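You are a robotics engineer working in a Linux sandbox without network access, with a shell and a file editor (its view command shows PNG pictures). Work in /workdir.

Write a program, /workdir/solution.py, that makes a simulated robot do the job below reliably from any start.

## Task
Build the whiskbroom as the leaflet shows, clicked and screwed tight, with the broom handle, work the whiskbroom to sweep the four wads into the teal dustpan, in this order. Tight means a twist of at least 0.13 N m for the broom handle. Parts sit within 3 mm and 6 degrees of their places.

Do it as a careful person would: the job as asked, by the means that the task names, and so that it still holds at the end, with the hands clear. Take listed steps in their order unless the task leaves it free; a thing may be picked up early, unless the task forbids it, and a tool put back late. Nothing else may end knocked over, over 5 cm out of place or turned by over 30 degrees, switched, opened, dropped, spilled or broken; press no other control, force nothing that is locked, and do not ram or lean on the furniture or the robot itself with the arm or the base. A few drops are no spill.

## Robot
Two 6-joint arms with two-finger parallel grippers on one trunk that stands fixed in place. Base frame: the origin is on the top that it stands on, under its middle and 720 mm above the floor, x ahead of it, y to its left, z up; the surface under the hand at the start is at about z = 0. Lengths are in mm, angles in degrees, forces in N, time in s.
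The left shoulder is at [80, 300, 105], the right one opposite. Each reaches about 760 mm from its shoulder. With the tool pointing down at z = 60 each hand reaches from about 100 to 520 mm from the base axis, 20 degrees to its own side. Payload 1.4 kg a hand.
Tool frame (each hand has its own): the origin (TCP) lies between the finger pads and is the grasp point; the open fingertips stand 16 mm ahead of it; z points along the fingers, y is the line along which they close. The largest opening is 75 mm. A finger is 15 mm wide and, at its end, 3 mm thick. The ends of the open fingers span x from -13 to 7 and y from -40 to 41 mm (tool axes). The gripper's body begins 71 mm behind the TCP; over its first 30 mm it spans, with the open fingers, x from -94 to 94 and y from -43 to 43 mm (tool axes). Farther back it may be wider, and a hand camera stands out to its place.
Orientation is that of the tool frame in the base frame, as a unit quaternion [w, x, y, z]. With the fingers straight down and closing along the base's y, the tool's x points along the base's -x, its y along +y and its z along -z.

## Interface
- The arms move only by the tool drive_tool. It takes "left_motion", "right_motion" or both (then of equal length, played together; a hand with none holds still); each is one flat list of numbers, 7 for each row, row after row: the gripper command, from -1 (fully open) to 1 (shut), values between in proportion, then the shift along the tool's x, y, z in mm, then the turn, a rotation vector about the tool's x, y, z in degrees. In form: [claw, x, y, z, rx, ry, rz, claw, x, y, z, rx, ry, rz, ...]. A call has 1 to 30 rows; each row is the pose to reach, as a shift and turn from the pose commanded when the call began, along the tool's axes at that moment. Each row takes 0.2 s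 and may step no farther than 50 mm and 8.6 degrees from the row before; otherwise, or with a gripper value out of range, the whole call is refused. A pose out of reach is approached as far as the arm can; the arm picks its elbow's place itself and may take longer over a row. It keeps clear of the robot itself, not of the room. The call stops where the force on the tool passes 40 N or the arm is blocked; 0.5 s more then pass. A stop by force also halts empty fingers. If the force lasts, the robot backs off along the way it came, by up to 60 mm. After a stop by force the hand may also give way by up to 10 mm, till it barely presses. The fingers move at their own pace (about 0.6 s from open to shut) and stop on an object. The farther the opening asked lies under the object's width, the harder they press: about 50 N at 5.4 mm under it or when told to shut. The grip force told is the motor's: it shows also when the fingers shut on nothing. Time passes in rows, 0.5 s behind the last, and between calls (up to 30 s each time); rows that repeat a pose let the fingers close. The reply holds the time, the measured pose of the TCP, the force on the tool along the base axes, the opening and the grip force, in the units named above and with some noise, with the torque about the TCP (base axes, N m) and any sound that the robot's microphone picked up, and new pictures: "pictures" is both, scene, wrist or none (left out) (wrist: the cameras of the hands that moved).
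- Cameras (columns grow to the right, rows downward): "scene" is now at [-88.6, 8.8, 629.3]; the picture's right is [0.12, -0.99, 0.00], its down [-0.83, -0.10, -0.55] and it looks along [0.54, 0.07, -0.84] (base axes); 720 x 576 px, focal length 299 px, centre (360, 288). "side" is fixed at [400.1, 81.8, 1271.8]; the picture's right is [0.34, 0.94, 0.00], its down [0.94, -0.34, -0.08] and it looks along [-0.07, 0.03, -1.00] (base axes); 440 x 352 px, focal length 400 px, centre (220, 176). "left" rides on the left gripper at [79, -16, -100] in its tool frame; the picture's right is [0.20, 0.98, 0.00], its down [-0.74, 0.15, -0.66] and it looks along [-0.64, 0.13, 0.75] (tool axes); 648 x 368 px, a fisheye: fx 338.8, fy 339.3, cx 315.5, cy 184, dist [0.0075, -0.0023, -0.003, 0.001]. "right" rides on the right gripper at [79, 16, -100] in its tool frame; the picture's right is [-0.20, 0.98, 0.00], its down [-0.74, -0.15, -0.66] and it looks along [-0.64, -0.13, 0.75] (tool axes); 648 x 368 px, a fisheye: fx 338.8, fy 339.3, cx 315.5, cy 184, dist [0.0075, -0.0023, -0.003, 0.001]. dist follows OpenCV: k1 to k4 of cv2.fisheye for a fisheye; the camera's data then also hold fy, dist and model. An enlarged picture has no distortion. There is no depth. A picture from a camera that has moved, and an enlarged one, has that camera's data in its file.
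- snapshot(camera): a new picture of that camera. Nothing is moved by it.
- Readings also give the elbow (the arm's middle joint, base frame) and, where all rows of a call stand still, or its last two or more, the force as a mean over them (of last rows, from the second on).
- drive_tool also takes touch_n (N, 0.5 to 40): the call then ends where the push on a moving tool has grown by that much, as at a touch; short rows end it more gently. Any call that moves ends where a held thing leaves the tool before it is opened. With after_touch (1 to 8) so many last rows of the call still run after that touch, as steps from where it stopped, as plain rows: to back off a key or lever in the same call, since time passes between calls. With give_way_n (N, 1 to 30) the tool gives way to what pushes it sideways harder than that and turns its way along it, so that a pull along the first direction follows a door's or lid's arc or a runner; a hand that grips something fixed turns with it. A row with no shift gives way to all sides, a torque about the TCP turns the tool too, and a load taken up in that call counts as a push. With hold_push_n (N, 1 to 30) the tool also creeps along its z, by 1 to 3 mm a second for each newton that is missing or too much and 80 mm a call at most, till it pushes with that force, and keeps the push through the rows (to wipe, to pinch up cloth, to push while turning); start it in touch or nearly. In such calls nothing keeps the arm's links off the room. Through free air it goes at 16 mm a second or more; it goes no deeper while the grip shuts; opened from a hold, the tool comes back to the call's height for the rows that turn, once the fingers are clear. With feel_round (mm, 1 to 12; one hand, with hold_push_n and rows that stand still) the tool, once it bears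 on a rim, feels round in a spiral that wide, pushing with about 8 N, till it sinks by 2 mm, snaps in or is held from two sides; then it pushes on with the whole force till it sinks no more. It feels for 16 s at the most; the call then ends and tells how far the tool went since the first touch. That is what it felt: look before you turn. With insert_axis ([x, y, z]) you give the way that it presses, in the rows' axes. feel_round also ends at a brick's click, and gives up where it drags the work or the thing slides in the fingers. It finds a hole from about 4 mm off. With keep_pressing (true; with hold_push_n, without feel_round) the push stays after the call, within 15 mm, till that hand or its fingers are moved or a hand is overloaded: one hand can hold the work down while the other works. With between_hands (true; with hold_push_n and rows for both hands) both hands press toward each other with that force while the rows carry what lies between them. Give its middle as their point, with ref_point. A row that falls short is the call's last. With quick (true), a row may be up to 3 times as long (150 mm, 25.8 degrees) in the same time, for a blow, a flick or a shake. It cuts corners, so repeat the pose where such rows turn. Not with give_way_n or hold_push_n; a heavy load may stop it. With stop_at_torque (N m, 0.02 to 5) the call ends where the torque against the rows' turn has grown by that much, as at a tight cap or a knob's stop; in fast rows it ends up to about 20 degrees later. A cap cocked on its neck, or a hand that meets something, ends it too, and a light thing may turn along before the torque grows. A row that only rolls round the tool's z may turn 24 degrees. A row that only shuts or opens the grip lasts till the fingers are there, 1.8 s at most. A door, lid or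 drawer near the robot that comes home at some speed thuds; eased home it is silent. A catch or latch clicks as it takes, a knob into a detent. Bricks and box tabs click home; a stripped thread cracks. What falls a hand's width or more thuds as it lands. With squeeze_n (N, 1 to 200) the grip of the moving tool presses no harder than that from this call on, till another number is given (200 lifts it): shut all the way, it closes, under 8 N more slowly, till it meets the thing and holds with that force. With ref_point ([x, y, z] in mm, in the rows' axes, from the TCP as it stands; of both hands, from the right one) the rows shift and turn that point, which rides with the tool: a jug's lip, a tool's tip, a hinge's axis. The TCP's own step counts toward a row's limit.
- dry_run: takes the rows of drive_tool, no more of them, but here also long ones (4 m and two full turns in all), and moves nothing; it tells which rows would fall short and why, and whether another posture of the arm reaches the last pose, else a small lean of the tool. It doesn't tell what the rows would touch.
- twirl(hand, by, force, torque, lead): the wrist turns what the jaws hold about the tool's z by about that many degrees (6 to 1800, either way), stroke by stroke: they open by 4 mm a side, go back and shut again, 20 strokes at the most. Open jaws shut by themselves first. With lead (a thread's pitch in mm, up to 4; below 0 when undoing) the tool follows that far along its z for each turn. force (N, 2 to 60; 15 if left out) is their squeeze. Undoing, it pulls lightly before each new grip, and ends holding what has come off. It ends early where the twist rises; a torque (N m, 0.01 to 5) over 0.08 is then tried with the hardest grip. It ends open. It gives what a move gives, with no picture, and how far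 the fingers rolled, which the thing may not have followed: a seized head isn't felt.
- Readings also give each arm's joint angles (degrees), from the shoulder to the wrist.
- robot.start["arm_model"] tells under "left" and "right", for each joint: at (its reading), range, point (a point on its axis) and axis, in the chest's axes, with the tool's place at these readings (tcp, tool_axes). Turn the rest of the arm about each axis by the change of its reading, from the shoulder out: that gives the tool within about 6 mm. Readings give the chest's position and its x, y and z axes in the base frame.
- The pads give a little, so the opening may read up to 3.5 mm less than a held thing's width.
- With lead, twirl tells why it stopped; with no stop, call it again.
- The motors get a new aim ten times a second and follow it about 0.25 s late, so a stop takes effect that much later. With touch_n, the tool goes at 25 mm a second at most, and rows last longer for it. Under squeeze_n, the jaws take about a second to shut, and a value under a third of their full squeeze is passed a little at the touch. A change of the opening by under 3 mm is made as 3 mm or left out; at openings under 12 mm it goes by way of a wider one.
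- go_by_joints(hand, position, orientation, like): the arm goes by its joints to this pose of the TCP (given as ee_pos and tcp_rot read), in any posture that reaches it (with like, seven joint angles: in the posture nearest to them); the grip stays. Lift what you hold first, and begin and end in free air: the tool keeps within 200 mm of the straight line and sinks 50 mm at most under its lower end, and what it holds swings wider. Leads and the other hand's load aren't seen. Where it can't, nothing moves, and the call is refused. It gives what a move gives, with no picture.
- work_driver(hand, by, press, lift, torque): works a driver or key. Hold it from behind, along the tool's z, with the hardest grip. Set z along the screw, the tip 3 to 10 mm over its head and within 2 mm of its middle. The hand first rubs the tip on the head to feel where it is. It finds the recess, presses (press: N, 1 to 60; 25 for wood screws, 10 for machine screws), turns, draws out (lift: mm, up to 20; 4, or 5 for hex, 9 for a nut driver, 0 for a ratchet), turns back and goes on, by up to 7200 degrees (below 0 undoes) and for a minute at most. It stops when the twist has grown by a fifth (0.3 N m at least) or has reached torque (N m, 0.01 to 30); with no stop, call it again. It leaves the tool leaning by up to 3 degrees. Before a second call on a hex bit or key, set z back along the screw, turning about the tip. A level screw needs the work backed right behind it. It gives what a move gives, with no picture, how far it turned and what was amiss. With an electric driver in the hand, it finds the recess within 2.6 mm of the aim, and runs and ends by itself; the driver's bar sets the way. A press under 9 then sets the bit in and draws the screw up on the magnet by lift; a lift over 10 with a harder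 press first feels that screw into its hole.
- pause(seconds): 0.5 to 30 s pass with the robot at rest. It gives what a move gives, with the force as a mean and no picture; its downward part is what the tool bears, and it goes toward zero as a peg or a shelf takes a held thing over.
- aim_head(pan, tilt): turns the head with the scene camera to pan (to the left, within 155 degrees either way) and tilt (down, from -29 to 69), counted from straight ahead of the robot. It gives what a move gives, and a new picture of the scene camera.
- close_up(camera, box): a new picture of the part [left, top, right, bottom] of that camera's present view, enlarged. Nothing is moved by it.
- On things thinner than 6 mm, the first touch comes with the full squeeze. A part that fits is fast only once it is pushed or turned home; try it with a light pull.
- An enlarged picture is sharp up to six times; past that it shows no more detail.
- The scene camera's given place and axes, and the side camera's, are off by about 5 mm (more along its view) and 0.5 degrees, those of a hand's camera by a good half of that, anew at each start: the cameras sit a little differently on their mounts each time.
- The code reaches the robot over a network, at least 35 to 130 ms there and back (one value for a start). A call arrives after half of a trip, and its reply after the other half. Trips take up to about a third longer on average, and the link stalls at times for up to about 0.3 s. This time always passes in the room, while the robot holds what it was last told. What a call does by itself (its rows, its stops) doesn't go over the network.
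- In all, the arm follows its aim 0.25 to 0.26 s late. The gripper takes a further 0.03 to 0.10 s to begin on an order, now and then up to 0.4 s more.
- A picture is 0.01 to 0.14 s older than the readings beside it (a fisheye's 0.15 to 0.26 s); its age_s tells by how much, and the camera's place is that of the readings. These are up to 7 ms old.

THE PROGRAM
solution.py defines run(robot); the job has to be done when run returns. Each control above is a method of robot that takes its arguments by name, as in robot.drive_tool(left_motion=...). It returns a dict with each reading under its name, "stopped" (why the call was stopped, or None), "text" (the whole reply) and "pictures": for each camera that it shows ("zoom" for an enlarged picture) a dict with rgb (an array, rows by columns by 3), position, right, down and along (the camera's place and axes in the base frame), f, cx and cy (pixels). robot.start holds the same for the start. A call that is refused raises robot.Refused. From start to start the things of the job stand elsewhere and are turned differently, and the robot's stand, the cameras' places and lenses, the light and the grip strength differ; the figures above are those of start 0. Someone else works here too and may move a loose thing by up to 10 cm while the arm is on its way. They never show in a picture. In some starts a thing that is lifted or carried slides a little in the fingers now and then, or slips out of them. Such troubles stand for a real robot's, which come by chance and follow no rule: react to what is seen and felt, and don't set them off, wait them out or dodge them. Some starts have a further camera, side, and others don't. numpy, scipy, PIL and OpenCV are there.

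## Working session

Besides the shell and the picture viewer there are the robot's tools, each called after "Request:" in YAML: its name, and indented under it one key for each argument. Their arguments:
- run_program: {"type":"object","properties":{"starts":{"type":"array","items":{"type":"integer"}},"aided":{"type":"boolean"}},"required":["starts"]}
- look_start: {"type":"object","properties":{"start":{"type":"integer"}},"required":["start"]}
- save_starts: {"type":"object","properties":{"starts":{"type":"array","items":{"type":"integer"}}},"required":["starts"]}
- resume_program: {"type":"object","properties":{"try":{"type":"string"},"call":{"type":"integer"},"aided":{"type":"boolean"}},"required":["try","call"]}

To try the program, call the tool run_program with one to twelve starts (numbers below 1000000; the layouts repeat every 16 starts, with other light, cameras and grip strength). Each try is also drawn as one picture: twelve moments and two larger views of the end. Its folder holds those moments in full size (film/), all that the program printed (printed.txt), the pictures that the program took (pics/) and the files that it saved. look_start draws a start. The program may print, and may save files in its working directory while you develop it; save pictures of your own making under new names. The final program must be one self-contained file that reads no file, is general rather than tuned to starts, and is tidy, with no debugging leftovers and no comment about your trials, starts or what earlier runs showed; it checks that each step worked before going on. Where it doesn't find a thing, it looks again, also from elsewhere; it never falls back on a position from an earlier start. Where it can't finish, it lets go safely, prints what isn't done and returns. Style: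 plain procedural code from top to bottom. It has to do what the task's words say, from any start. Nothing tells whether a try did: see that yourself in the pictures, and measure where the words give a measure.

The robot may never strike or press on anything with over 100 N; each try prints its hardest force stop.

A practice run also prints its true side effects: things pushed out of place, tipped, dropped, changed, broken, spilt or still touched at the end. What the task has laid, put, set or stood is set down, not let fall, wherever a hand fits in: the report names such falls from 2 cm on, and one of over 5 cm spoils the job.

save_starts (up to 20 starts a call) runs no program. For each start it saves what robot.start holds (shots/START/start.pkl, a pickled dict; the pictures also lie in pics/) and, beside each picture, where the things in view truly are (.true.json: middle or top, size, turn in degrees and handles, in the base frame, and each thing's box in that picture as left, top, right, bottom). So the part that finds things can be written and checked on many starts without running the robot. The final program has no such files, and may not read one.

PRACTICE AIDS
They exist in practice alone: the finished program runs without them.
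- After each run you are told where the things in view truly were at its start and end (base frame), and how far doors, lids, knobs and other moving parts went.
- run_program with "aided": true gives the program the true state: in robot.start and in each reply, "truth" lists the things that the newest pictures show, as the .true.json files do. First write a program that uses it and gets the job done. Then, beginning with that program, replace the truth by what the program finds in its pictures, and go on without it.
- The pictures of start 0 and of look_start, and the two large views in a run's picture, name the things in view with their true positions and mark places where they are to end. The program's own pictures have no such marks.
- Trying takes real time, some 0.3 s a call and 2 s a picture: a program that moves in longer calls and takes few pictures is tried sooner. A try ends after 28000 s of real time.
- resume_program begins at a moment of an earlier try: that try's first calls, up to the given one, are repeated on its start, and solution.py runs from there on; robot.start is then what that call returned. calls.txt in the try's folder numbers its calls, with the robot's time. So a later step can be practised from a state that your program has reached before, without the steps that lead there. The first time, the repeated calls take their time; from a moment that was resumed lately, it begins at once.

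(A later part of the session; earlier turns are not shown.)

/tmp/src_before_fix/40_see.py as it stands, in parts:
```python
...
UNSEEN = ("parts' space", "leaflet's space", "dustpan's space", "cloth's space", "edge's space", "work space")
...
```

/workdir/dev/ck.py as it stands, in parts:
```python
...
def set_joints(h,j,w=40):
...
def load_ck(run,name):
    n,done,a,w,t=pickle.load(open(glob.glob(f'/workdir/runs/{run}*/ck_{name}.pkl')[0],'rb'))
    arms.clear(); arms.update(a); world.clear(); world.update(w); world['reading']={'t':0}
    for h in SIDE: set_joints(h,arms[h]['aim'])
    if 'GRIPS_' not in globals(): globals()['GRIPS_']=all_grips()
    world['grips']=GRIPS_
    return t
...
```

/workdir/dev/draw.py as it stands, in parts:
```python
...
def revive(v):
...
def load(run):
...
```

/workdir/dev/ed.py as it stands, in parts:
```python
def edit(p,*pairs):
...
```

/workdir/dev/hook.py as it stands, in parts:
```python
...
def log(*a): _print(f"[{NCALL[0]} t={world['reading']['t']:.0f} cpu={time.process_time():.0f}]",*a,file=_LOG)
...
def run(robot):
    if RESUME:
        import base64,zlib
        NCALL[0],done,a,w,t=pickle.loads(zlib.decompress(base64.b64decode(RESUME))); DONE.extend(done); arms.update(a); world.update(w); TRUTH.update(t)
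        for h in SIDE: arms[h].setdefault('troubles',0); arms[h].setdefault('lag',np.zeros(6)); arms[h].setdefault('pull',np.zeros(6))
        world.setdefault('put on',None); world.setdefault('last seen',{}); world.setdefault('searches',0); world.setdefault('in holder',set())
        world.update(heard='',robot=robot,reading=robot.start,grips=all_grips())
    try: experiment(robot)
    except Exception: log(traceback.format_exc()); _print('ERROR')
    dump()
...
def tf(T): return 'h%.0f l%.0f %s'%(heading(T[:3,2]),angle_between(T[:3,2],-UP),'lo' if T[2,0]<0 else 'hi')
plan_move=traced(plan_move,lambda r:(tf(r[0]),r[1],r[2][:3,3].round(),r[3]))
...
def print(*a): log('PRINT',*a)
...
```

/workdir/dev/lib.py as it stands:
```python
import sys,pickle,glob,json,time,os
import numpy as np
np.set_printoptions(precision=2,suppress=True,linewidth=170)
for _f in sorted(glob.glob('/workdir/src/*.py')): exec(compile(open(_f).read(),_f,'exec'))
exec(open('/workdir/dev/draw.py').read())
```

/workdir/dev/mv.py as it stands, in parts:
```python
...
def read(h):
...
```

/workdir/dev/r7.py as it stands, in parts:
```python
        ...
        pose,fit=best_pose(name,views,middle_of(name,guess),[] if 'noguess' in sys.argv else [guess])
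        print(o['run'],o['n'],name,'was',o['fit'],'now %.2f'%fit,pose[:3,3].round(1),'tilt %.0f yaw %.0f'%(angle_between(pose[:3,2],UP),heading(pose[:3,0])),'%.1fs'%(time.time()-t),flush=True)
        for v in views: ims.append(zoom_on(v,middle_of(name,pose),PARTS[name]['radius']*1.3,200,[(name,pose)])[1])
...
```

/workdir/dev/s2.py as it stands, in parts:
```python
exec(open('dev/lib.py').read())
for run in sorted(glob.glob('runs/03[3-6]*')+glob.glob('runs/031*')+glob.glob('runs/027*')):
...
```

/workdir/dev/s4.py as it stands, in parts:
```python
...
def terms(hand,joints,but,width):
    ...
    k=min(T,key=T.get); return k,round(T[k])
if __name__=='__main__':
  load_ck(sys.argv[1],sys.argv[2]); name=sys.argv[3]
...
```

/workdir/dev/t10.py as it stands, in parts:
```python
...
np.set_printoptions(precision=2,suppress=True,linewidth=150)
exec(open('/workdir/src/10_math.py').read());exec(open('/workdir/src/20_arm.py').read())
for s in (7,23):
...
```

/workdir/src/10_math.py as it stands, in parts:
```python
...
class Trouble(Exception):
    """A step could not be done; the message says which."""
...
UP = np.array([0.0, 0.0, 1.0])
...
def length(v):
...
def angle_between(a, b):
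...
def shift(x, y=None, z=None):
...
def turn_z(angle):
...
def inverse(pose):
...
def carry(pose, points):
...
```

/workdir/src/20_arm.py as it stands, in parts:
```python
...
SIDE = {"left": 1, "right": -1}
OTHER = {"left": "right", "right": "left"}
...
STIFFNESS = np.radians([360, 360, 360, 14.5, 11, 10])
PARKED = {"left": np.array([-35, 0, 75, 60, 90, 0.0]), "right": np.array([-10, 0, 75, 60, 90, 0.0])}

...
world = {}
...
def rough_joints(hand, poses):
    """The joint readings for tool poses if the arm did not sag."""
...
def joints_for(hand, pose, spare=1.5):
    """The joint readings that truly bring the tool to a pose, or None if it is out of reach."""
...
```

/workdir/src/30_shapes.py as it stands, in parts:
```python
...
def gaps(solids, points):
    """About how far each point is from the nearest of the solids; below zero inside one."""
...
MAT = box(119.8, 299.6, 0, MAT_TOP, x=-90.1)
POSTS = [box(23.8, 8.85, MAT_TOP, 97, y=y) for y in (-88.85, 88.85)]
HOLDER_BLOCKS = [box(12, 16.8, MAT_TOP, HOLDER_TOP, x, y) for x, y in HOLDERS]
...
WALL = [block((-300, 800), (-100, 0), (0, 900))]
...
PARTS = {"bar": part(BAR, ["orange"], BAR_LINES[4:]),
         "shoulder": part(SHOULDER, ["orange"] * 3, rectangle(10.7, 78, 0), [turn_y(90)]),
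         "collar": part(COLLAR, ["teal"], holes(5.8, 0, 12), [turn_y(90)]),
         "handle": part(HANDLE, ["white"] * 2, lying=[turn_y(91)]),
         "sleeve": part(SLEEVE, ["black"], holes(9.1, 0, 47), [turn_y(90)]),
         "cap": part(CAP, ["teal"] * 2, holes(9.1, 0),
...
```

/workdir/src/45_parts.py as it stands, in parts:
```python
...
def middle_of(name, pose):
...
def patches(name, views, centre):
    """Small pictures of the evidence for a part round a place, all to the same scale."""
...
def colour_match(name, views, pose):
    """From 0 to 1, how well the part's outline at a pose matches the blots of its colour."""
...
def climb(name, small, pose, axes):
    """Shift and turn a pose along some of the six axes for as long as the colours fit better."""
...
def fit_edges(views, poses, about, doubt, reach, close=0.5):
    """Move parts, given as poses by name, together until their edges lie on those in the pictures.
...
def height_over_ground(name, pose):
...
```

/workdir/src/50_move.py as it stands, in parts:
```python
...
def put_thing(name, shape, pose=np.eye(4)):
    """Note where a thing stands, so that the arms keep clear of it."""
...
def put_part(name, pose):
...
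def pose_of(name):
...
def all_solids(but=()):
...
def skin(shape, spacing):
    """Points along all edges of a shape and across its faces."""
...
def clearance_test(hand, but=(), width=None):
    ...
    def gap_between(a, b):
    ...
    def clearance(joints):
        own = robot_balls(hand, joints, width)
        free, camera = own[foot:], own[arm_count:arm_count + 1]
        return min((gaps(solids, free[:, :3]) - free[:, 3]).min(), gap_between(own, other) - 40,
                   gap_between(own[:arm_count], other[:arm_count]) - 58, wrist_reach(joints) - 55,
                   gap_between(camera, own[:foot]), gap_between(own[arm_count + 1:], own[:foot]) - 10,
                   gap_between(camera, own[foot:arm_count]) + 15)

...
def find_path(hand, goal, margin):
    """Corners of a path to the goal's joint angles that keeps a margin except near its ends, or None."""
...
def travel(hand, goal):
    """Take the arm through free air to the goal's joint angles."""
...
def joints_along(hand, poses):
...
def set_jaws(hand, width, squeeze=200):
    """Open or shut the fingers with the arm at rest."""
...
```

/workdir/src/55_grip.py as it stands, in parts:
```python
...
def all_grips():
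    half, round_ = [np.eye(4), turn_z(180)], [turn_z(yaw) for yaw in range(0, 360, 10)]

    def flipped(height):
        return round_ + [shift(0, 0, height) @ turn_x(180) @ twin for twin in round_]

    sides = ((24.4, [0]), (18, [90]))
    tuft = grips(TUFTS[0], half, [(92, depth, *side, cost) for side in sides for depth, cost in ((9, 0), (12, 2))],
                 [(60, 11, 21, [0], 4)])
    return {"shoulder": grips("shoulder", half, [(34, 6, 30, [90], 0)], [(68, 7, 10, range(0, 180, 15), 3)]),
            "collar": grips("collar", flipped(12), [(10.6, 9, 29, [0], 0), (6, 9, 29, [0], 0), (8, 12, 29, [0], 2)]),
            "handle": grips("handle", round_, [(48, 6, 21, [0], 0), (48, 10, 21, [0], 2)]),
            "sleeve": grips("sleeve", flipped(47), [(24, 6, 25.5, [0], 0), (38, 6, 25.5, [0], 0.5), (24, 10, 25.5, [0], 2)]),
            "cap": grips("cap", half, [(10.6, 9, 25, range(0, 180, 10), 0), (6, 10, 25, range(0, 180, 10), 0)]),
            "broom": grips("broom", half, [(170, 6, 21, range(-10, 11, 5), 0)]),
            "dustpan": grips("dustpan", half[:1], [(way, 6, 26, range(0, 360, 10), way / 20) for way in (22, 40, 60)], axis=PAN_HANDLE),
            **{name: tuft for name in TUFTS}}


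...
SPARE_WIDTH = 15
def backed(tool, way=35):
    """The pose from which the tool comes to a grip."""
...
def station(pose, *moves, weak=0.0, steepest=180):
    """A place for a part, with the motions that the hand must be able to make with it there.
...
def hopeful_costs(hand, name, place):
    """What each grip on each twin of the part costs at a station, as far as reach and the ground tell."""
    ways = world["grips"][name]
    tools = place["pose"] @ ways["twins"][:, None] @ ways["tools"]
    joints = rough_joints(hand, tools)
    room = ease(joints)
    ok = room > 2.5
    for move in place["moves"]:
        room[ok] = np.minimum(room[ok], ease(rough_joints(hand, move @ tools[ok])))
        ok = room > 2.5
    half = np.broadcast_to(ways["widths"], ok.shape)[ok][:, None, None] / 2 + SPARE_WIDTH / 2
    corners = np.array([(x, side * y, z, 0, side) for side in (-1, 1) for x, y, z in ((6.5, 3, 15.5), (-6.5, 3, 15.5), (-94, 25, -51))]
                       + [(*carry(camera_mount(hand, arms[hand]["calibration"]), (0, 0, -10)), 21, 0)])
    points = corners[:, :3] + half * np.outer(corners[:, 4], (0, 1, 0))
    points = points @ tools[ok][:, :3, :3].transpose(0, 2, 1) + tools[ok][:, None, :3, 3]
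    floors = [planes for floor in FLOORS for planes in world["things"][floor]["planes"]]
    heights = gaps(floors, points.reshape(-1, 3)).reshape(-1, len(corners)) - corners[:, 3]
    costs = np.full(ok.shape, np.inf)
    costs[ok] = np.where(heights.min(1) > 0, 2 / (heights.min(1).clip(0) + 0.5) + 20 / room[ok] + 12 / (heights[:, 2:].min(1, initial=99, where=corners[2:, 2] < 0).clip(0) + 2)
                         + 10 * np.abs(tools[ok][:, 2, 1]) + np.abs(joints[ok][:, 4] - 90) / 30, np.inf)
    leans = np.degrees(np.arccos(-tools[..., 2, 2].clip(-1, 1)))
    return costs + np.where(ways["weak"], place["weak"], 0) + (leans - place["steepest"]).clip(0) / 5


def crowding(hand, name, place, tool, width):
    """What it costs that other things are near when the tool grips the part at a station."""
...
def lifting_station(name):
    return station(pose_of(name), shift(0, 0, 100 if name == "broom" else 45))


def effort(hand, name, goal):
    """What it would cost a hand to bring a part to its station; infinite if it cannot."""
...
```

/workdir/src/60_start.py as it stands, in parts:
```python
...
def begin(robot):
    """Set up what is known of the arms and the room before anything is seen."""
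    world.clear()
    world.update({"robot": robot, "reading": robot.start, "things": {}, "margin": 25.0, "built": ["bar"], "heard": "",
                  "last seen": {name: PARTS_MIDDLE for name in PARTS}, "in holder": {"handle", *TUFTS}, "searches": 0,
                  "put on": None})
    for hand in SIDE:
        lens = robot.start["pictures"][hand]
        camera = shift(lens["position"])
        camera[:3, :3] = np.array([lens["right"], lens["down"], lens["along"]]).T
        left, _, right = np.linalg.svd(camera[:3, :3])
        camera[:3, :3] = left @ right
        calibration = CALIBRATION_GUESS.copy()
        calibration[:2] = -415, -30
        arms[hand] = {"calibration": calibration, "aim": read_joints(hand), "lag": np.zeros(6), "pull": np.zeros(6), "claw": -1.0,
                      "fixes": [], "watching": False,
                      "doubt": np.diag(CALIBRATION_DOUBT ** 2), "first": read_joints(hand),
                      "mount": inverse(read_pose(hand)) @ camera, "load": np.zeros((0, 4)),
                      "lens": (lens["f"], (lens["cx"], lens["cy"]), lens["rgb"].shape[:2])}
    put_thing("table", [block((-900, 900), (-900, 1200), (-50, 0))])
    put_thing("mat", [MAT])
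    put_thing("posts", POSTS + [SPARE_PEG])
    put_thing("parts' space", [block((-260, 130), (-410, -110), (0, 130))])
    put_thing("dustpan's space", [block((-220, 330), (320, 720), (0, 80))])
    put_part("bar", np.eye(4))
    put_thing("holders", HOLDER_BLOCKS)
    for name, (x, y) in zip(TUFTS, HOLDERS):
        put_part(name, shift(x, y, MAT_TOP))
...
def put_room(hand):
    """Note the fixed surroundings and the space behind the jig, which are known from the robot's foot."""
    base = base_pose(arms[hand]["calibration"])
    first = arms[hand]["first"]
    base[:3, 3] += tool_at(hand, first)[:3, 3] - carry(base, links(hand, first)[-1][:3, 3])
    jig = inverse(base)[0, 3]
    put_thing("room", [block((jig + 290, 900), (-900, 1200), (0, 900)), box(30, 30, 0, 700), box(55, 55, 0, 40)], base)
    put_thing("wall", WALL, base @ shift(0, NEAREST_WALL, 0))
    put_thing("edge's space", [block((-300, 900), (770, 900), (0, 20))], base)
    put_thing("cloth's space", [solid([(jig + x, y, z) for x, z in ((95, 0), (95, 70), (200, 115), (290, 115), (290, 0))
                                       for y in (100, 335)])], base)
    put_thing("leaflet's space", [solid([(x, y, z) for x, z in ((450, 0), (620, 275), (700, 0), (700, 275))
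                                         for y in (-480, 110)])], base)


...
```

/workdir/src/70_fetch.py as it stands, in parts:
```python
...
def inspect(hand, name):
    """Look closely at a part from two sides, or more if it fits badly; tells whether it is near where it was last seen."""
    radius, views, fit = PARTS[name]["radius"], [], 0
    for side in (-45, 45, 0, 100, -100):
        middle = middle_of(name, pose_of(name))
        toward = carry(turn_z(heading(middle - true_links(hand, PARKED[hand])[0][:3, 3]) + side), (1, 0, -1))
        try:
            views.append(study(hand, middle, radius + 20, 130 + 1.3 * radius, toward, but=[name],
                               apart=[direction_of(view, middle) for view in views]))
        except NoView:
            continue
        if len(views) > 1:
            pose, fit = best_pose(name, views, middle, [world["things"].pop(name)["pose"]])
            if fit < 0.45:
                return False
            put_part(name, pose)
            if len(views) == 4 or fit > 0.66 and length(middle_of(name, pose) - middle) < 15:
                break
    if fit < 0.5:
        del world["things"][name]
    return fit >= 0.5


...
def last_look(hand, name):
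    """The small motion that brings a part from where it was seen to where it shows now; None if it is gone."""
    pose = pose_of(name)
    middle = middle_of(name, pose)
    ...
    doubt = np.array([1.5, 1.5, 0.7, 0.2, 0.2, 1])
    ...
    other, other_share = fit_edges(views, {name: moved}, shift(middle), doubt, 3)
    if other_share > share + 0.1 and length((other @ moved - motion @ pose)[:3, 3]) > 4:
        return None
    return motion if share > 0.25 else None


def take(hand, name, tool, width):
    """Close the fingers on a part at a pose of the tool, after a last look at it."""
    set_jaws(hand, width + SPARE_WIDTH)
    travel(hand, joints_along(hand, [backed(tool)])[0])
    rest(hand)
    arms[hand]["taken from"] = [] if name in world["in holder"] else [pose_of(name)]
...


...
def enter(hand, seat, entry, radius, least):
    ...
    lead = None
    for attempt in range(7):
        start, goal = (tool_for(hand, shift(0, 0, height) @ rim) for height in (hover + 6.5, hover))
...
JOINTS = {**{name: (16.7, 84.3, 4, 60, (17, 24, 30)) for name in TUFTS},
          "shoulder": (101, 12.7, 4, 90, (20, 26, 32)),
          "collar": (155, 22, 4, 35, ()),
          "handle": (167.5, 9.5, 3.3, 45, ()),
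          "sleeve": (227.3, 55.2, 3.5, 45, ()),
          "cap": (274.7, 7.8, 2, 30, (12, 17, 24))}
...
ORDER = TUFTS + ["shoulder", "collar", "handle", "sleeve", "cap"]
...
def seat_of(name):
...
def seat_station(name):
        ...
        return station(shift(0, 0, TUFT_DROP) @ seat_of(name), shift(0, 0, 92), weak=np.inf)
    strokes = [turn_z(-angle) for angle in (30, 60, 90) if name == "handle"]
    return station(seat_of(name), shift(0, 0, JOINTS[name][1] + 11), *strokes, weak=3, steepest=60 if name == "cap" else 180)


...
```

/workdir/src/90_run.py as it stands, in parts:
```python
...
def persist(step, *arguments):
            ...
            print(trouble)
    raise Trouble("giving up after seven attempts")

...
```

```bash
cd /workdir; awk 'NR>=88 && NR<=112 || NR>=120 && NR<=140' runs/037_start173/log.txt | cut -c1-200;  grep -n -B6 -A14 "no clear way" runs/037_start173/log.txt | cut -c1-200
```

```text
[282 t=518 cpu=78] HEARD snap
[282 t=518 cpu=78] push left True
[284 t=521 cpu=78] CHECKPOINT tuft 6 420 MB 01:14
[285 t=525 cpu=78] plan_move right shoulder ('h7 l43 lo', np.int64(10), array([-125.,   50.,    9.]), np.False_)
[294 t=540 cpu=80] best_pose shoulder (array([  12.9, -241.3,   27.5]), 'tilt', 94, 'yaw', 7, np.float64(0.8))
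[294 t=540 cpu=81] plan_move right shoulder ('h6 l43 lo', np.int64(10), array([-125.,   50.,    9.]), np.False_)
[301 t=552 cpu=81] settle 2 [-0.4  0.6 -0.4] [ 0.  -0.   0.2]
[302 t=553 cpu=81] take right shoulder [0.0, 8.2]
[303 t=556 cpu=81] KEY stopped in row 7 (right hand) the held thing left the tool; the commanded pose is now the measured one
[303 t=556 cpu=81] STOP stopped in row 7 (right hand): the held thing left the tool; the commanded pose is now the measured one [array([  6., -13., 137.,   8.,  89.,   2.])]
[303 t=556 cpu=81] PRINT the right arm did not get through: stopped in row 7 (right hand): the held thing left the tool; the commanded pose is now the measured one
[304 t=557 cpu=81] get_clear left None
[305 t=558 cpu=81] get_clear right None
[320 t=580 cpu=85] best_pose shoulder (array([  12.3, -239.9,   27.1]), 'tilt', 93, 'yaw', 7, np.float64(0.68))
[320 t=580 cpu=85] search shoulder 
[320 t=580 cpu=85] plan_move right shoulder ('h7 l42 lo', np.int64(10), array([-125.,   50.,    9.]), np.False_)
[328 t=593 cpu=88] best_pose shoulder (array([  12.2, -239.8,   27.6]), 'tilt', 94, 'yaw', 8, np.float64(0.78))
[328 t=593 cpu=88] plan_move right shoulder ('h7 l43 lo', np.int64(10), array([-125.,   50.,    9.]), np.False_)
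[336 t=606 cpu=88] settle 3 [-0.   1.  -0.9] [-0.1  0.1  0.3]
[337 t=607 cpu=88] take right shoulder [0.0, 8.2]
[343 t=626 cpu=89] check_hold [ 0.1 -0.2 -1.7  0.1  0.3  0. ] at [-126.2   49.5   24. ] share 0.64 [-1.0]
[347 t=631 cpu=89] set_down right 
[356 t=645 cpu=92] best_pose shoulder (array([-123.6,   49.4,   10. ]), 'tilt', 0, 'yaw', 160, np.float64(0.68))
[356 t=645 cpu=92] plan_move right shoulder ('h70 l42 lo', np.int64(30), array([  0.,  -0., 101.]), np.True_)
[363 t=658 cpu=93] settle 2 [ 0.3 -0.3 -1.1] [0.1 0.2 0.1]
[392 t=706 cpu=98] check_hold [ 0.2 -0.2 -0.4 -0.  -0.1 -0.1] at [ -0.2  -0.3 117.2] share 0.58 [0.0, 0.72]
[395 t=712 cpu=98] HEARD snap
[395 t=712 cpu=98] push right True
[397 t=715 cpu=98] TRUTH shoulder (array([  0.,   0., 139.]), 'yaw', 179.0, 'tilt', 0, 'bar', [465.0, -10.0, 95.0], 0)
[398 t=716 cpu=98] CHECKPOINT shoulder 420 MB 01:19
[399 t=722 cpu=98] plan_move right collar ('h-17 l36 lo', np.int64(29), array([  0.,   0., 155.]), np.True_)
[409 t=746 cpu=101] best_pose collar (array([-118.8, -368.3,    1.5]), 'tilt', 0, 'yaw', 104, np.float64(0.74))
[409 t=746 cpu=101] plan_move right collar ('h-16 l36 lo', np.int64(29), array([  0.,   0., 155.]), np.True_)
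[416 t=759 cpu=101] settle 2 [ 0.7  0.2 -0.9] [-0.1  0.1 -0. ]
[419 t=764 cpu=101] PRINT the fingers missed the collar: they shut to 0.0 mm
[420 t=765 cpu=101] get_clear left None
[421 t=766 cpu=101] get_clear right None
[422 t=769 cpu=101] plan_move right collar ('h-16 l36 lo', np.int64(29), array([ -0.,   0., 155.]), np.True_)
[432 t=785 cpu=103] best_pose collar (array([-118.8, -368.3,    1.5]), 'tilt', 0, 'yaw', -46, 0.0)
[432 t=785 cpu=103] PRINT the collar is not where it was seen
[433 t=786 cpu=103] get_clear left None
[434 t=787 cpu=103] get_clear right None
[448 t=812 cpu=108] best_pose collar (array([-179. , -412.6,    0. ]), 'tilt', 0, 'yaw', 5, np.float64(0.66))
[448 t=812 cpu=109] best_pose collar (array([-179. , -412.5,    0. ]), 'tilt', 0, 'yaw', 126, np.float64(0.68))
[448 t=812 cpu=109] search collar 
[448 t=812 cpu=109] plan_move right collar ('h-44 l36 lo', np.int64(29), array([  0.,   0., 155.]), np.True_)
186-[632 t=1201 cpu=131] height_seen left sleeve (np.float64(227.7), np.float64(-0.09))
187-[632 t=1201 cpu=131] TRUTH sleeve (array([  0.,   1., 251.]), 'yaw', -46.0, 'tilt', 0, 'bar', [465.0, -9.0, 95.0], 0)
188-[633 t=1202 cpu=131] CHECKPOINT sleeve 420 MB 01:31
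189-[634 t=1206 cpu=131] plan_move right cap ('h58 l48 lo', np.int64(25), array([ -0.,   0., 275.]), np.True_)
190-[642 t=1220 cpu=139] best_pose cap (array([-181.5, -333.3,    0.1]), 'tilt', 0, 'yaw', -149, np.float64(0.8))
191-[642 t=1220 cpu=140] plan_move right cap ('h-49 l75 hi', np.int64(25), array([ -0.,  -0., 275.]), np.True_)
192:[643 t=1228 cpu=140] PRINT the right arm found no clear way
193-[644 t=1229 cpu=140] get_clear left None
194-[645 t=1230 cpu=140] get_clear right None
195-[646 t=1232 cpu=140] plan_move right cap ('h-49 l75 hi', np.int64(25), array([  0.,   0., 275.]), np.True_)
196-[654 t=1243 cpu=147] best_pose cap (array([-181.8, -333.4,    0.4]), 'tilt', 0, 'yaw', 29, np.float64(0.81))
197-[654 t=1243 cpu=147] plan_move right cap ('h-51 l75 hi', np.int64(25), array([ -0.,  -0., 275.]), np.True_)
198:[655 t=1251 cpu=147] PRINT the right arm found no clear way
199-[656 t=1252 cpu=147] get_clear left None
200-[657 t=1253 cpu=147] get_clear right None
201-[658 t=1255 cpu=148] plan_move right cap ('h-51 l75 hi', np.int64(25), array([  0.,   0., 275.]), np.True_)
202-[667 t=1271 cpu=157] best_pose cap (array([-182. , -333.4,    0.4]), 'tilt', 0, 'yaw', 27, np.float64(0.78))
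203-[667 t=1271 cpu=157] plan_move right cap ('h57 l48 lo', np.int64(25), array([  0.,   0., 275.]), np.True_)
204-[674 t=1290 cpu=157] settle 2 [ 1.   0.3 -0.3] [-0.   0.1 -0. ]
205-[675 t=1290 cpu=157] take right cap [0.0, 23.5]
206-[685 t=1308 cpu=160] check_hold [-0.6 -0.1 -0.3 -2.   3.1  0.1] at [  0.6   0.5 294.7] share 0.77 [0.74, 0.71]
207-[690 t=1319 cpu=160] settle 4 [-0.1  0.4  0.2] [ 0.  -0.  -0.2]
208-[692 t=1319 cpu=160] check_hold [ 0.3  0.1  0.  -0.   0.1  0. ] at [  0.7  -0.4 285.9] share 0.77 [0.72, 0.76]
209-[693 t=1322 cpu=160] settle 1 [-0.4 -0.1 -0. ] [0.1 0.2 0.1]
210-[695 t=1322 cpu=160] check_hold [ 0.2  0.2 -0.   0.3 -0.1  0. ] at [ -1.1   1.1 285. ] share 0.81 [0.67, 0.75]
211-[699 t=1331 cpu=160] settle 4 [-0.3  0.6 -0. ] [-0.2 -0.  -0. ]
212-[701 t=1331 cpu=161] check_hold [0.2 0.1 0.  0.1 0.2 0. ] at [ -0.3   0.5 284.7] share 0.79 [0.66, 0.72]
```

```bash
cd /workdir; sed -n 158,164p runs/037_start169/log.txt | cut -c1-200; python dev/r4.py 037_start169 sleeve 574 590 | cut -c1-160; python - <<'E'
exec(open('dev/s4.py').read().split("if __name__")[0])
load_ck('037_start173','sleeve'); name='cap'; hand='right'
for h in SIDE: set_joints(h,PARKED[h],40)
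put_part('cap',shift(-181.8,-333.4,0.4)@turn_z(29))
tool,w,pose,at,c=plan_move(hand,name,lifting_station(name),seat_station(name)); print(tf(tool),c)
for p in (tool,backed(tool),pose@inverse(pose_of(name))@tool):
    j=joints_for(hand,p); print(tf(p),j.round(),terms(hand,j,(),40))
print(find_path(hand,joints_for(hand,backed(tool)),12),find_path(hand,joints_for(hand,backed(tool)),4))
ways=world['grips'][name]
A,B=hopeful_costs(hand,name,lifting_station(name)),hopeful_costs(hand,name,seat_station(name)); tot=A.min(0)+B.min(0)+ways['costs']
for g in np.argsort(tot)[:25]:
    a=pose_of(name)@ways['twins'][A[:,g].argmin()]@ways['tools'][g]; b=seat_of(name)@ways['twins'][B[:,g].argmin()]@ways['tools'][g]
    print(tf(a),'%.1f'%A[:,g].min(),tf(b),'%.1f'%B[:,g].min(),'%.1f'%ways['costs'][g],rough_joints(hand,b).round(),'%.1f'%crowding(hand,name,lifting_station(name),a,25))
E
```

```text
[549 t=1051 cpu=121] settle 2 [-0.7  0.8  0.3] [ 0.1 -0.1  0.2]
[550 t=1052 cpu=121] take right cap [0.0, 23.4]
[554 t=1061 cpu=122] check_hold [ 1.8 -2.8 -1.9  2.5  1.6  0.6] at [-128.1  -34.1   39.7] share 0.93 [-1.0]
[558 t=1067 cpu=122] set_down right 
[567 t=1082 cpu=129] best_pose cap (array([-130.8,  -25.1,   21.8]), 'tilt', 88, 'yaw', 27, np.float64(0.78))
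[567 t=1082 cpu=129] plan_move right cap ('h128 l28 lo', np.int64(25), array([  0.,   0., 275.]), np.True_)
[573 t=1096 cpu=129] settle 1 [-0.5  0.2 -0.3] [-0.3  0.  -0.1]
right 574 aim [ 47.  27.  93.  56.  62. -76.] err [ 0.2 -0.2 -0.1  0.4  0.2 -0.1] tool [-126.  -34.   29.] h129 l28 lo F [-1. -1.  1.] arms gap 257 2 58 None
right 575 aim [ 47.  25.  85.  66.  62. -76.] err [-0.1  0.3  0.  -0.6 -0.1  0. ] tool [-123.  -34.   76.] h128 l28 lo F [-0.  1. -3.] arms gap 265 2 58 None
right 576 aim [33. 19. 69. 65. 44. 25.] err [-0.1 -0.1  0.7 -0.   0.7 -0.9] tool [-102.  -16.  246.] h99 l50 lo F [-1. -0. -3.] arms gap 305 6 46 None
right 577 aim [ 24.  32.  52.  73.  32. 111.] err [-0.1 -0.2 -0.4 -0.2  0.9 -0.4] tool [  3.  -8. 305.] h99 l60 hi F [2. 0. 1.] arms gap 368 17 244 None
left 578 aim [ 10. -13. 108.  40.  52.  62.] err [-0.1 -0.1  0.4  0.3  0.6 -0.4] tool [-61.  76. 254.] h-57 l55 hi F [4. 1. 2.] arms gap 73 244 246 None
right 587 aim [ 24.  34.  44.  78.  33. 110.] err [ 0.  -0.7  0.8 -1.2  0.1  0.1] tool [  3.  -9. 320.] h99 l60 hi F [-8. -2. -5.] arms gap 81 244 246 None
left 588 aim [-35.   0.  75.  60.  90.   0.] err [ 0.1 -0.2  0.3 -0.7 -0.2  0.7] tool [-45. 477. 290.] h35 l46 lo F [-2. -3. -5.] arms gap 366 17 244 None
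h-51 l72 hi 14.352408974014162
h-51 l72 hi [ 48.  25. 162.  13. 159. -62.] ('table', -47)
h-51 l72 hi [ 57.  20. 157.  40. 154. -44.] ('table', -24)
h100 l72 hi [ 15.  33.  60.  67.  17. 108.] ('sleeve', 8)
None None
h59 l48 lo 5.5 h30 l48 lo 4.9 1.2 [38. 21. 50. 57. 95.  8.] 6.6
h-51 l72 hi 5.4 h100 l72 hi 6.9 1.8 [ 15.  33.  61.  67.  17. 108.] 0.0
h-51 l69 hi 6.2 h100 l69 hi 6.2 1.7 [ 15.  35.  56.  72.  20. 106.] 0.0
h-51 l75 hi 5.0 h100 l75 hi 8.3 1.9 [ 15.  32.  65.  61.  15. 110.] 0.0
h69 l48 lo 10.9 h40 l48 lo 4.5 1.2 [35. 21. 51. 56. 85. -0.] inf
h-51 l78 hi 4.9 h100 l78 hi 12.4 1.9 [ 15.  30.  71.  53.  12. 115.] 0.0
h-51 l66 hi 10.9 h100 l66 hi 7.6 1.6 [ 15.  36.  52.  77.  23. 105.] 0.0
h-161 l99 lo inf h-10 l99 lo 11.0 2.5 [ 57.  12. 112. -58. 155. -15.] inf
h-161 l102 lo inf h-10 l102 lo 11.7 2.5 [ 57.  14. 114. -69. 154. -21.] inf
h-161 l105 lo inf h-10 l105 lo 13.3 2.6 [ 57.  16. 115. -79. 153. -27.] inf
h-161 l108 lo inf h170 l108 lo inf 2.7 [ 24.  79.  13. 195.  57. 169.] inf
h-161 l111 lo inf h170 l111 lo inf 2.8 [ 24.  80.  13. 198.  58. 168.] inf
h-161 l114 lo inf h170 l114 lo inf 2.9 [ 24.  81.  13. 200.  59. 166.] inf
h-161 l117 lo inf h170 l117 lo inf 2.9 [ 25.  82.  13. 202.  59. 164.] inf
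h-161 l120 lo inf h170 l120 lo inf 3.0 [ 25.  83.  13. 205.  60. 162.] inf
h-161 l75 lo inf h-10 l75 lo 5.8 1.9 [ 54.  13.  79.  26. 149.  32.] inf
h-161 l78 lo inf h-10 l78 lo 6.5 1.9 [ 54.  11.  84.  18. 151.  28.] inf
h-161 l81 lo inf h-10 l81 lo 7.2 2.0 [ 55.  10.  89.   8. 152.  23.] inf
h-161 l84 lo inf h-10 l84 lo 7.9 2.1 [ 55.   9.  94.  -1. 154.  18.] inf
h-161 l87 lo inf h-10 l87 lo 8.6 2.2 [ 56.   8.  99. -12. 155.  12.] inf
h-161 l90 lo inf h-10 l90 lo 9.2 2.2 [ 56.   8. 103. -24. 155.   5.] inf
h-161 l93 lo inf h-10 l93 lo 9.8 2.3 [ 56.   9. 107. -35. 156.  -2.] inf
h-161 l96 lo inf h-10 l96 lo 10.4 2.4 [ 57.  10. 110. -47. 156.  -9.] inf
h-161 l51 lo inf h170 l51 lo inf 1.3 [  28.   58.   13.  148.   60. -152.] inf
h-161 l54 lo inf h170 l54 lo inf 1.4 [  28.   59.   13.  151.   59. -154.] inf
```

```bash
cd /workdir; cat > dev/s5.py <<'E'
# last_look replay over runs: all single zoom views before a take
exec(open('dev/lib.py').read())
def replay(V,v,name):
    revive(v); world['things']={}; put_thing('mat',[MAT]); put_thing('posts',POSTS); put_thing('holders',HOLDER_BLOCKS)
    for n,p in v['things'].items():
        if n in PARTS: put_part(n,p)
    pose=pose_of(name); middle=middle_of(name,pose); views=[v]
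    doubt = np.array([1.5, 1.5, 0.7, 0.2, 0.2, 1])
    motion, share = fit_edges(views, {name: pose}, shift(middle), doubt, 3)
    moved = climb(name, patches(name, views, middle), pose, [0, 1])[1]
    other, other_share = fit_edges(views, {name: moved}, shift(middle), doubt, 3)
    return (motion@pose-pose)[:3,3].round(1),round(share,2),round(colour_match(name,views,motion@pose),2),(other@moved-pose)[:3,3].round(1),round(other_share,2),round(colour_match(name,views,other@moved),2)
import re
for run in sys.argv[1:]:
    V=load(run); L=open(f'runs/{run}/log.txt').read().split('\n'); ev=[]
    for l in L:
        m=re.match(r'\[(\d+) .*\] (take \w+ ([a-z]+(?: \d)?)|PRINT the (tuft \d|[a-z]+) is not where|PRINT the fingers missed the ([a-z]+(?: \d)?))',l)
        if m: ev.append((int(m[1]),m[3] or m[4] or m[5],m[2][:9]))
    for n,name,what in ev:
        v=[v for v in V if v['n']<=n][-1]
        if name in v['things'] and v['f']>300 and n-v['n']<12:
            r=replay(V,v,name)
            if what[:4]!='take' or r[1]<0.45 or r[4]>r[1]+0.04: print(run,v['n'],v['hand'],name,what,*r,flush=True)
E
python dev/s5.py 037_start160 037_start161 037_start165 037_start167 036_start130 > /tmp/a.txt & cd /workdir; python dev/s5.py 037_start169 037_start173 036_start131 036_start139; wait; cat /tmp/a.txt
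```

```text
037_start169 198 left tuft 4 take left [-1.   1.1  0.4] 0.63 0.71 [-0.4  1.2  0.3] 0.73 0.71
037_start169 276 left tuft 6 take left [0.1 0.2 1.3] 0.46 0.83 [2.8 0.7 0.6] 0.53 0.85
037_start169 509 right sleeve take righ [ 0.6  0.4 -0.2] 0.65 0.88 [ 1.3  1.5 -0.7] 0.71 0.89
037_start169 613 right cap take righ [ 0.6 -0.3 -0.5] 0.7 0.87 [ 0.5 -0.3 -0.5] 0.83 0.87
037_start173 57 left tuft 1 take left [ 0.8 -0.1  0. ] 0.67 0.68 [ 2.3  0.1 -0.3] 0.74 0.69
037_start173 177 left tuft 4 take left [-1.   1.1  0. ] 0.57 0.7 [-0.3  1.2 -0. ] 0.64 0.7
037_start173 332 right shoulder take righ [-0.9 -0.  -1.2] 0.42 0.68 [ 2.4 -0.7 -1.9] 0.42 0.71
037_start173 413 right collar PRINT the [-0.2  0.  -0.7] 0.85 0.85 [-0.2  0.  -0.8] 0.85 0.85
037_start173 432 right collar PRINT the [0. 0. 0.] 0.0 0.0 [0. 0. 0.] 0.0 0.0
037_start173 461 right collar take righ [ 0.2 -0.7  0.2] 0.85 0.88 [ 0.8 -1.3 -0.2] 0.92 0.89
036_start131 295 right shoulder PRINT the [-1.7 -0.5 -0.2] 0.27 0.91 [-1.8 -2.2  0. ] 0.27 0.91
036_start131 368 right collar take righ [-0.4 -0.5 -0.4] 0.73 0.89 [-0.4 -0.5 -0.5] 0.87 0.89
036_start139 203 left tuft 5 take left [-0.5 -0.1  1.1] 0.59 0.79 [0.8 0.1 0.9] 0.78 0.8
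036_start139 279 right shoulder take righ [-0.7  0.6 -1.1] 0.43 0.82 [-0.4  0.6 -1.3] 0.43 0.82
036_start139 363 right shoulder take righ [0.4 0.3 0.4] 0.37 0.44 [0.4 1.3 0.2] 0.36 0.46
036_start139 592 right cap take righ [-1.1  0.5 -0.1] 0.36 0.83 [-1.2  0.4  0.1] 0.4 0.82
036_start139 688 right cap take righ [-0.2 -0.1 -0.2] 0.41 0.86 [-0.1 -0.  -0.3] 0.37 0.87
036_start139 713 right cap take righ [-1.3 -0.2 -0.2] 0.35 0.89 [-1.4 -0.  -0.1] 0.33 0.89
037_start160 142 right tuft 3 PRINT the [0. 0. 0.] 0.0 0.58 [-3.   1.6 -0.3] 0.62 0.7
037_start160 201 left tuft 4 take left [-1.   1.   0.4] 0.61 0.76 [-0.   1.2  0.2] 0.71 0.76
037_start160 562 right cap take righ [-0.1 -0.2 -0.3] 0.83 0.89 [-0.  -0.2 -0.4] 0.88 0.89
037_start161 95 left tuft 2 take left [-0.4  0.   0.8] 0.65 0.8 [1.6 0.3 0.3] 0.72 0.81
037_start161 612 right cap take righ [ 1.2  0.1 -0.7] 0.9 0.77 [ 1.6 -0.4 -0.9] 0.95 0.78
037_start165 186 left tuft 4 take left [-1.3  1.2  0.8] 0.68 0.74 [0.6 1.4 0.4] 0.77 0.76
037_start165 497 right sleeve take righ [ 0.4  0.8 -0.6] 0.6 0.91 [ 0.6  0.6 -0.6] 0.65 0.91
037_start165 538 right cap take righ [-0.6  0.2 -0.5] 0.8 0.85 [-0.3  0.3 -0.7] 0.94 0.85
037_start167 55 left tuft 1 take left [-1.  -0.5 -0.5] 0.68 0.76 [-1.7 -0.6 -0.3] 0.73 0.76
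037_start167 171 left tuft 4 take left [-1.9 -0.8 -0.4] 0.71 0.75 [-3.3 -0.9 -0.1] 0.79 0.73
037_start167 210 left tuft 5 take left [-1.3 -1.   0.1] 0.65 0.81 [-1.3 -1.1  0.2] 0.7 0.81
037_start167 332 right collar take righ [ 0.6  0.2 -0.4] 0.71 0.85 [ 1.1  0.2 -0.7] 0.78 0.86
037_start167 478 right sleeve take righ [ 0.5  0.8 -0.9] 0.64 0.92 [ 1.   0.7 -0.9] 0.69 0.92
036_start130 103 right tuft 2 PRINT the [-1.4  0.5  0.5] 0.53 0.59 [-1.2  4.9 -0.4] 0.68 0.62
036_start130 157 right tuft 3 take righ [-1.4 -0.1 -1.3] 0.51 0.71 [-1.2  2.  -1.1] 0.57 0.72
```

```bash
cd /workdir; cat > /tmp/f6.py <<'E'
exec(open('dev/ed.py').read())
edit('60_start.py','(-900, 1200), (-50, 0))])','(-900, 1200), (-700, 0))])','''"put on": None})''','''"put on": None, "tried": []})''')
edit('20_arm.py','"left": np.array([-35, 0, 75, 60, 90, 0.0])','"left": np.array([-35, -12, 87, 60, 90, 0.0])')
edit('50_move.py','gap_between(own, other) - 40','gap_between(own, other) - 35')
edit('55_grip.py','[(68, 7, 10, range(0, 180, 15), 3)]),','''[(68, depth, 10, range(0, 180, 15), cost) for depth, cost in ((7, 3), (11.5, 6))]),''',
'''    return costs + np.where(ways["weak"], place["weak"], 0) + (leans - place["steepest"]).clip(0) / 5
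''','''    for tool in place.get("tried", ()):
        costs += 3 * (np.abs(tools - tool) < (0.3, 0.3, 0.3, 15)).all((-2, -1))
    return costs + np.where(ways["weak"], place["weak"], 0) + (leans - place["steepest"]).clip(0) / 5
''','''    return station(pose_of(name), shift(0, 0, 100 if name == "broom" else 45))
''','''    """The station where a part is now; grips that were tried there before cost more."""
    return {**station(pose_of(name), shift(0, 0, 100 if name == "broom" else 45)), "tried": world["tried"]}
''')
edit('70_fetch.py','''    if other_share > share + 0.1 and length((other @ moved - motion @ pose)[:3, 3]) > 4:
        return None
    return motion if share > 0.25 else None
''','''    if other_share > share + 0.17:
        motion, share = other @ moved @ inverse(pose), other_share
    return motion if share > 0.25 and length(carry(motion, middle) - middle) < 6 else None
''','''    set_jaws(hand, width + SPARE_WIDTH)
    travel(hand, joints_along(hand, [backed(tool)])[0])
''','''    world["tried"].append(tool)
    set_jaws(hand, width + SPARE_WIDTH)
    travel(hand, joints_along(hand, [backed(tool)])[0])
''','''    del world["things"][name]
    raise Trouble(f"neither''','''    if name not in world["in holder"]:
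        del world["things"][name]
    raise Trouble(f"neither''','''    strokes = [turn_z(-angle) for angle in (30, 60, 90) if name == "handle"]
    return station(seat_of(name), shift(0, 0, JOINTS[name][1] + 11), *strokes, weak=3, steepest=60 if name == "cap" else 180)
''','''    above = shift(0, 0, JOINTS[name][1] + 11)
    turns = {"handle": [turn_z(-30), turn_z(-60), turn_z(-90)], "cap": [turn_z(-7) @ above, turn_z(7) @ above]}
    return station(seat_of(name), above, *turns.get(name, ()), weak=3, steepest=60 if name == "cap" else 180)
''')
edit('90_run.py','for attempt in range(7):','for attempt in range(10):','after seven attempts','after ten attempts')
E
python /tmp/f6.py; sed -i "s/    world\['grips'\]=GRIPS_/    world['grips']=GRIPS_; world.setdefault('tried',[]); put_thing('table',[block((-900,900),(-900,1200),(-700,0))])/" dev/ck.py; sed -i "s/world.setdefault('put on',None);/world.setdefault('put on',None); world.setdefault('tried',[]);/" dev/hook.py
cat > dev/s6.py <<'E'
# stress test of plans for disturbed parts: s6 seed0 seed1
exec(open('dev/s4.py').read().split("if __name__")[0])
RUNS=sorted(r[5:] for r in glob.glob('runs/037*')+glob.glob('runs/036*') if os.path.exists(r+'/ck_ready.pkl') and ('037' in r or r[-3:] in('131','139')))
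def stage(run,name):
    load_ck(run,'ready')
    if 'wall' not in world['things']:
        put_room('right'); world['things'].pop("leaflet's space")
        if run.endswith('139'): put_thing('wall',WALL,pose_of('room')@shift(0,-504,0))
    for h in SIDE: set_joints(h,PARKED[h],40)
    for n in ORDER[:ORDER.index(name)]: put_part(n,seat_of(n))
def disturb(name,r,far=100,tumble=False):
    others=all_solids((name,'table','mat')+UNSEEN); pts=skin(PARTS[name]['shape'],6); p0=pose_of(name)
    while True:
        d=r.uniform(30,far)*np.exp(2j*np.pi*r.random()); p=shift(d.real,d.imag,0)@p0
        if tumble:
            rests=PARTS[name]['rests']; p=shift(*middle_of(name,p)[:2],0)@turn_z(r.uniform(0,360))@rests[r.integers(len(rests))]
        p=shift(0,0,-height_over_ground(name,p))@p
        if gaps(others,carry(p,pts)).min()>5: return p
if __name__=='__main__':
  bad=0; n=0; keep=[]
  for seed in range(int(sys.argv[1]),int(sys.argv[2])):
    r=np.random.default_rng(seed); run=RUNS[seed%len(RUNS)]; name=['shoulder','collar','sleeve','cap'][seed//len(RUNS)%4]
    stage(run,name)
    if len(sys.argv)<4 or sys.argv[3]!='still': put_part(name,disturb(name,r,tumble='tumble' in sys.argv))
    t=time.time(); near='left' if middle_of(name,pose_of(name))[1]>0 else 'right'
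    c=effort(near,name,seat_station(name)); c=c if c<1000 else effort(OTHER[near],name,seat_station(name)); n+=1; bad+=c>1000
    P=carry(pose_of(name),skin(PARTS[name]['shape'],6)); G={k:gaps(t_['planes'],P).min() for k,t_ in world['things'].items() if k not in(name,'table','mat')}; k=min(G,key=G.get)
    if c>30 or 'still' in sys.argv: print(seed,run,name,middle_of(name,pose_of(name)).round(),'base',carry(inverse(pose_of('room')),middle_of(name,pose_of(name))).round()[:2],'tilt %.0f'%angle_between(pose_of(name)[:3,2],UP),'cost %.0f'%c,'nearest',k,round(G[k]),'%.0fs'%(time.time()-t),flush=True)
  print(bad,'of',n)
E
python dev/s4.py 037_start162 tuft2 "tuft 3" 4 | grep -A4 "right here" | cut -c1-170; (python dev/s6.py 0 40 still > /tmp/a.txt &) ; time python dev/s6.py 0 120; cat /tmp/a.txt
```

```text
right here 10
h90 l60 lo w18 2.1 [('arms', 14), ('arms', 23), ('room', 17)]
h90 l60 lo w18 2.2 [('arms', 13), ('arms', 22), ('room', 17)]
h90 l63 lo w18 2.2 [('arms', 14), ('arms', 23), ('room', 20)]
h90 l63 lo w18 2.4 [('arms', 14), ('arms', 22), ('room', 18)]
81 036_start139 shoulder [  13. -140.   25.] base [ 453. -149.] tilt 95 cost 32 nearest leaflet 7 1s
0 of 120
0 036_start131 shoulder [   9. -243.   25.] base [ 435. -205.] tilt 93 cost 14 nearest sleeve 21 0s
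1 036_start139 shoulder [  -2. -199.   25.] base [ 435. -207.] tilt 95 cost 28 nearest leaflet 25 2s
2 037_start160 shoulder [ -15. -213.   47.] base [ 373. -172.] tilt 0 cost 5 nearest posts 32 0s
3 037_start161 shoulder [ -15. -213.   47.] base [ 379. -178.] tilt 0 cost 5 nearest posts 32 0s
4 037_start162 shoulder [ -15. -213.   48.] base [ 348. -174.] tilt 0 cost 5 nearest cap 21 0s
5 037_start165 shoulder [ -23. -312.   23.] base [ 391. -272.] tilt 93 cost 19 nearest posts 28 0s
6 037_start166 shoulder [-174. -317.   16.] base [ 233. -285.] tilt 92 cost 17 nearest posts 37 0s
7 037_start167 shoulder [ -15. -213.   47.] base [ 399. -174.] tilt 0 cost 6 nearest posts 32 0s
8 037_start169 shoulder [ -15. -213.   47.] base [ 399. -174.] tilt 0 cost 6 nearest posts 32 0s
9 037_start173 shoulder [ -24. -245.   25.] base [ 439. -256.] tilt 94 cost 22 nearest posts 25 1s
10 036_start131 collar [-141. -213.   15.] base [ 287. -171.] tilt 0 cost 5 nearest handle 27 0s
11 036_start139 collar [-161. -252.   15.] base [ 273. -251.] tilt 0 cost 5 nearest cap 38 1s
12 037_start160 collar [  78. -197.    6.] base [ 466. -159.] tilt 0 cost 4 nearest leaflet 16 0s
13 037_start161 collar [-149. -188.   15.] base [ 244. -156.] tilt 0 cost 5 nearest handle 29 1s
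14 037_start162 collar [  53. -205.    6.] base [ 416. -165.] tilt 0 cost 4 nearest leaflet 16 0s
15 037_start165 collar [-136. -358.    6.] base [ 277. -317.] tilt 0 cost 6 nearest posts 71 1s
16 037_start166 collar [-170. -190.   15.] base [ 232. -157.] tilt 0 cost 5 nearest handle 50 1s
17 037_start167 collar [   5. -343.    6.] base [ 417. -305.] tilt 0 cost 5 nearest leaflet 54 1s
18 037_start169 collar [ -73. -379.    6.] base [ 340. -340.] tilt 0 cost 5 nearest sleeve 67 1s
19 037_start173 collar [-119. -367.    6.] base [ 343. -377.] tilt 0 cost 5 nearest cap 44 1s
20 036_start131 sleeve [ -61. -280.   33.] base [ 365. -239.] tilt 0 cost 7 nearest posts 13 0s
21 036_start139 sleeve [  -9. -344.   24.] base [ 419. -351.] tilt 0 cost 6 nearest posts 66 0s
22 037_start160 sleeve [-157. -188.   33.] base [ 232. -142.] tilt 0 cost 7 nearest posts 57 0s
23 037_start161 sleeve [  61. -265.   24.] base [ 456. -228.] tilt 0 cost 6 nearest leaflet 21 0s
24 037_start162 sleeve [-168. -218.   33.] base [ 195. -178.] tilt 0 cost 7 nearest posts 52 0s
25 037_start165 sleeve [-122. -245.   33.] base [ 293. -204.] tilt 0 cost 7 nearest posts 8 0s
26 037_start166 sleeve [ -68. -261.   33.] base [ 337. -225.] tilt 0 cost 7 nearest posts 7 0s
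27 037_start167 sleeve [-189. -178.   33.] base [ 225. -138.] tilt 0 cost 7 nearest posts 75 0s
28 037_start169 sleeve [-121. -299.   33.] base [ 293. -259.] tilt 180 cost 7 nearest posts 14 0s
29 037_start173 sleeve [ -36. -387.   24.] base [ 426. -397.] tilt 0 cost 7 nearest leaflet 73 0s
30 036_start131 cap [-148. -329.    9.] base [ 276. -286.] tilt 126 cost 17 nearest posts 39 1s
31 036_start139 cap [-101. -312.   10.] base [ 329. -314.] tilt 132 cost 15 nearest posts 21 0s
32 037_start160 cap [-119. -270.   23.] base [ 267. -226.] tilt 0 cost 18 nearest posts 3 11s
33 037_start161 cap [-145. -341.   13.] base [ 251. -308.] tilt 0 cost 12 nearest posts 55 0s
34 037_start162 cap [ -30. -329.   13.] base [ 333. -290.] tilt 0 cost 18 nearest posts 48 0s
35 037_start165 cap [-184. -233.   23.] base [ 231. -191.] tilt 0 cost 19 nearest posts 68 9s
36 037_start166 cap [  -0. -176.   23.] base [ 402. -138.] tilt 0 cost 12 nearest posts 66 0s
37 037_start167 cap [-112. -311.   22.] base [ 301. -272.] tilt 6 cost 10 nearest posts 24 0s
38 037_start169 cap [  59. -177.   14.] base [ 473. -138.] tilt 81 cost 12 nearest leaflet 11 0s
39 037_start173 cap [-181. -333.   13.] base [ 282. -343.] tilt 0 cost 16 nearest posts 66 0s
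0 of 40
real	1m30.629s
user	2m17.531s
sys	0m0.619s
```

```bash
cd /workdir; (python dev/s6.py 200 320 tumble > /tmp/a.txt &) ; time python dev/s6.py 320 440 tumble; sleep 5; cat /tmp/a.txt
```

```text
329 037_start173 shoulder [ -25. -150.   24.] base [ 439. -161.] tilt 90 cost 30 nearest posts 23 4s
352 037_start160 cap [-164. -291.   19.] base [ 222. -245.] tilt 124 cost 39 nearest posts 49 14s
356 037_start166 cap [ -40. -146.   22.] base [ 361. -110.] tilt 90 cost 32 nearest posts 30 10s
392 037_start160 cap [-161. -247.   19.] base [ 226. -202.] tilt 124 cost 39 nearest posts 46 11s
397 037_start167 cap [ -96. -369.   10.] base [ 317. -329.] tilt 124 cost 39 nearest posts 81 12s
436 037_start166 cap [ -43. -155.   19.] base [ 358. -118.] tilt 124 cost 44 nearest posts 46 11s
0 of 120
232 037_start160 cap [-154. -331.   10.] base [ 230. -286.] tilt 124 cost 30 nearest posts 43 12s
233 037_start161 cap [-177. -358.   10.] base [ 219. -327.] tilt 124 cost 39 nearest posts 75 11s
235 037_start165 cap [-125. -205.   19.] base [ 290. -164.] tilt 124 cost 40 nearest posts 35 4s
236 037_start166 cap [ -48. -209.   19.] base [ 355. -173.] tilt 124 cost 39 nearest posts 32 5s
274 037_start162 cap [ -16. -232.   22.] base [ 347. -192.] tilt 90 cost 39 nearest posts 58 26s
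276 037_start166 cap [  81. -144.   10.] base [ 482. -103.] tilt 124 cost inf nearest leaflet 5 18s
289 037_start173 shoulder [ -24. -341.   15.] base [ 439. -352.] tilt 90 cost inf nearest sleeve 8 2s
real	3m45.781s
user	3m41.002s
sys	0m0.628s
```

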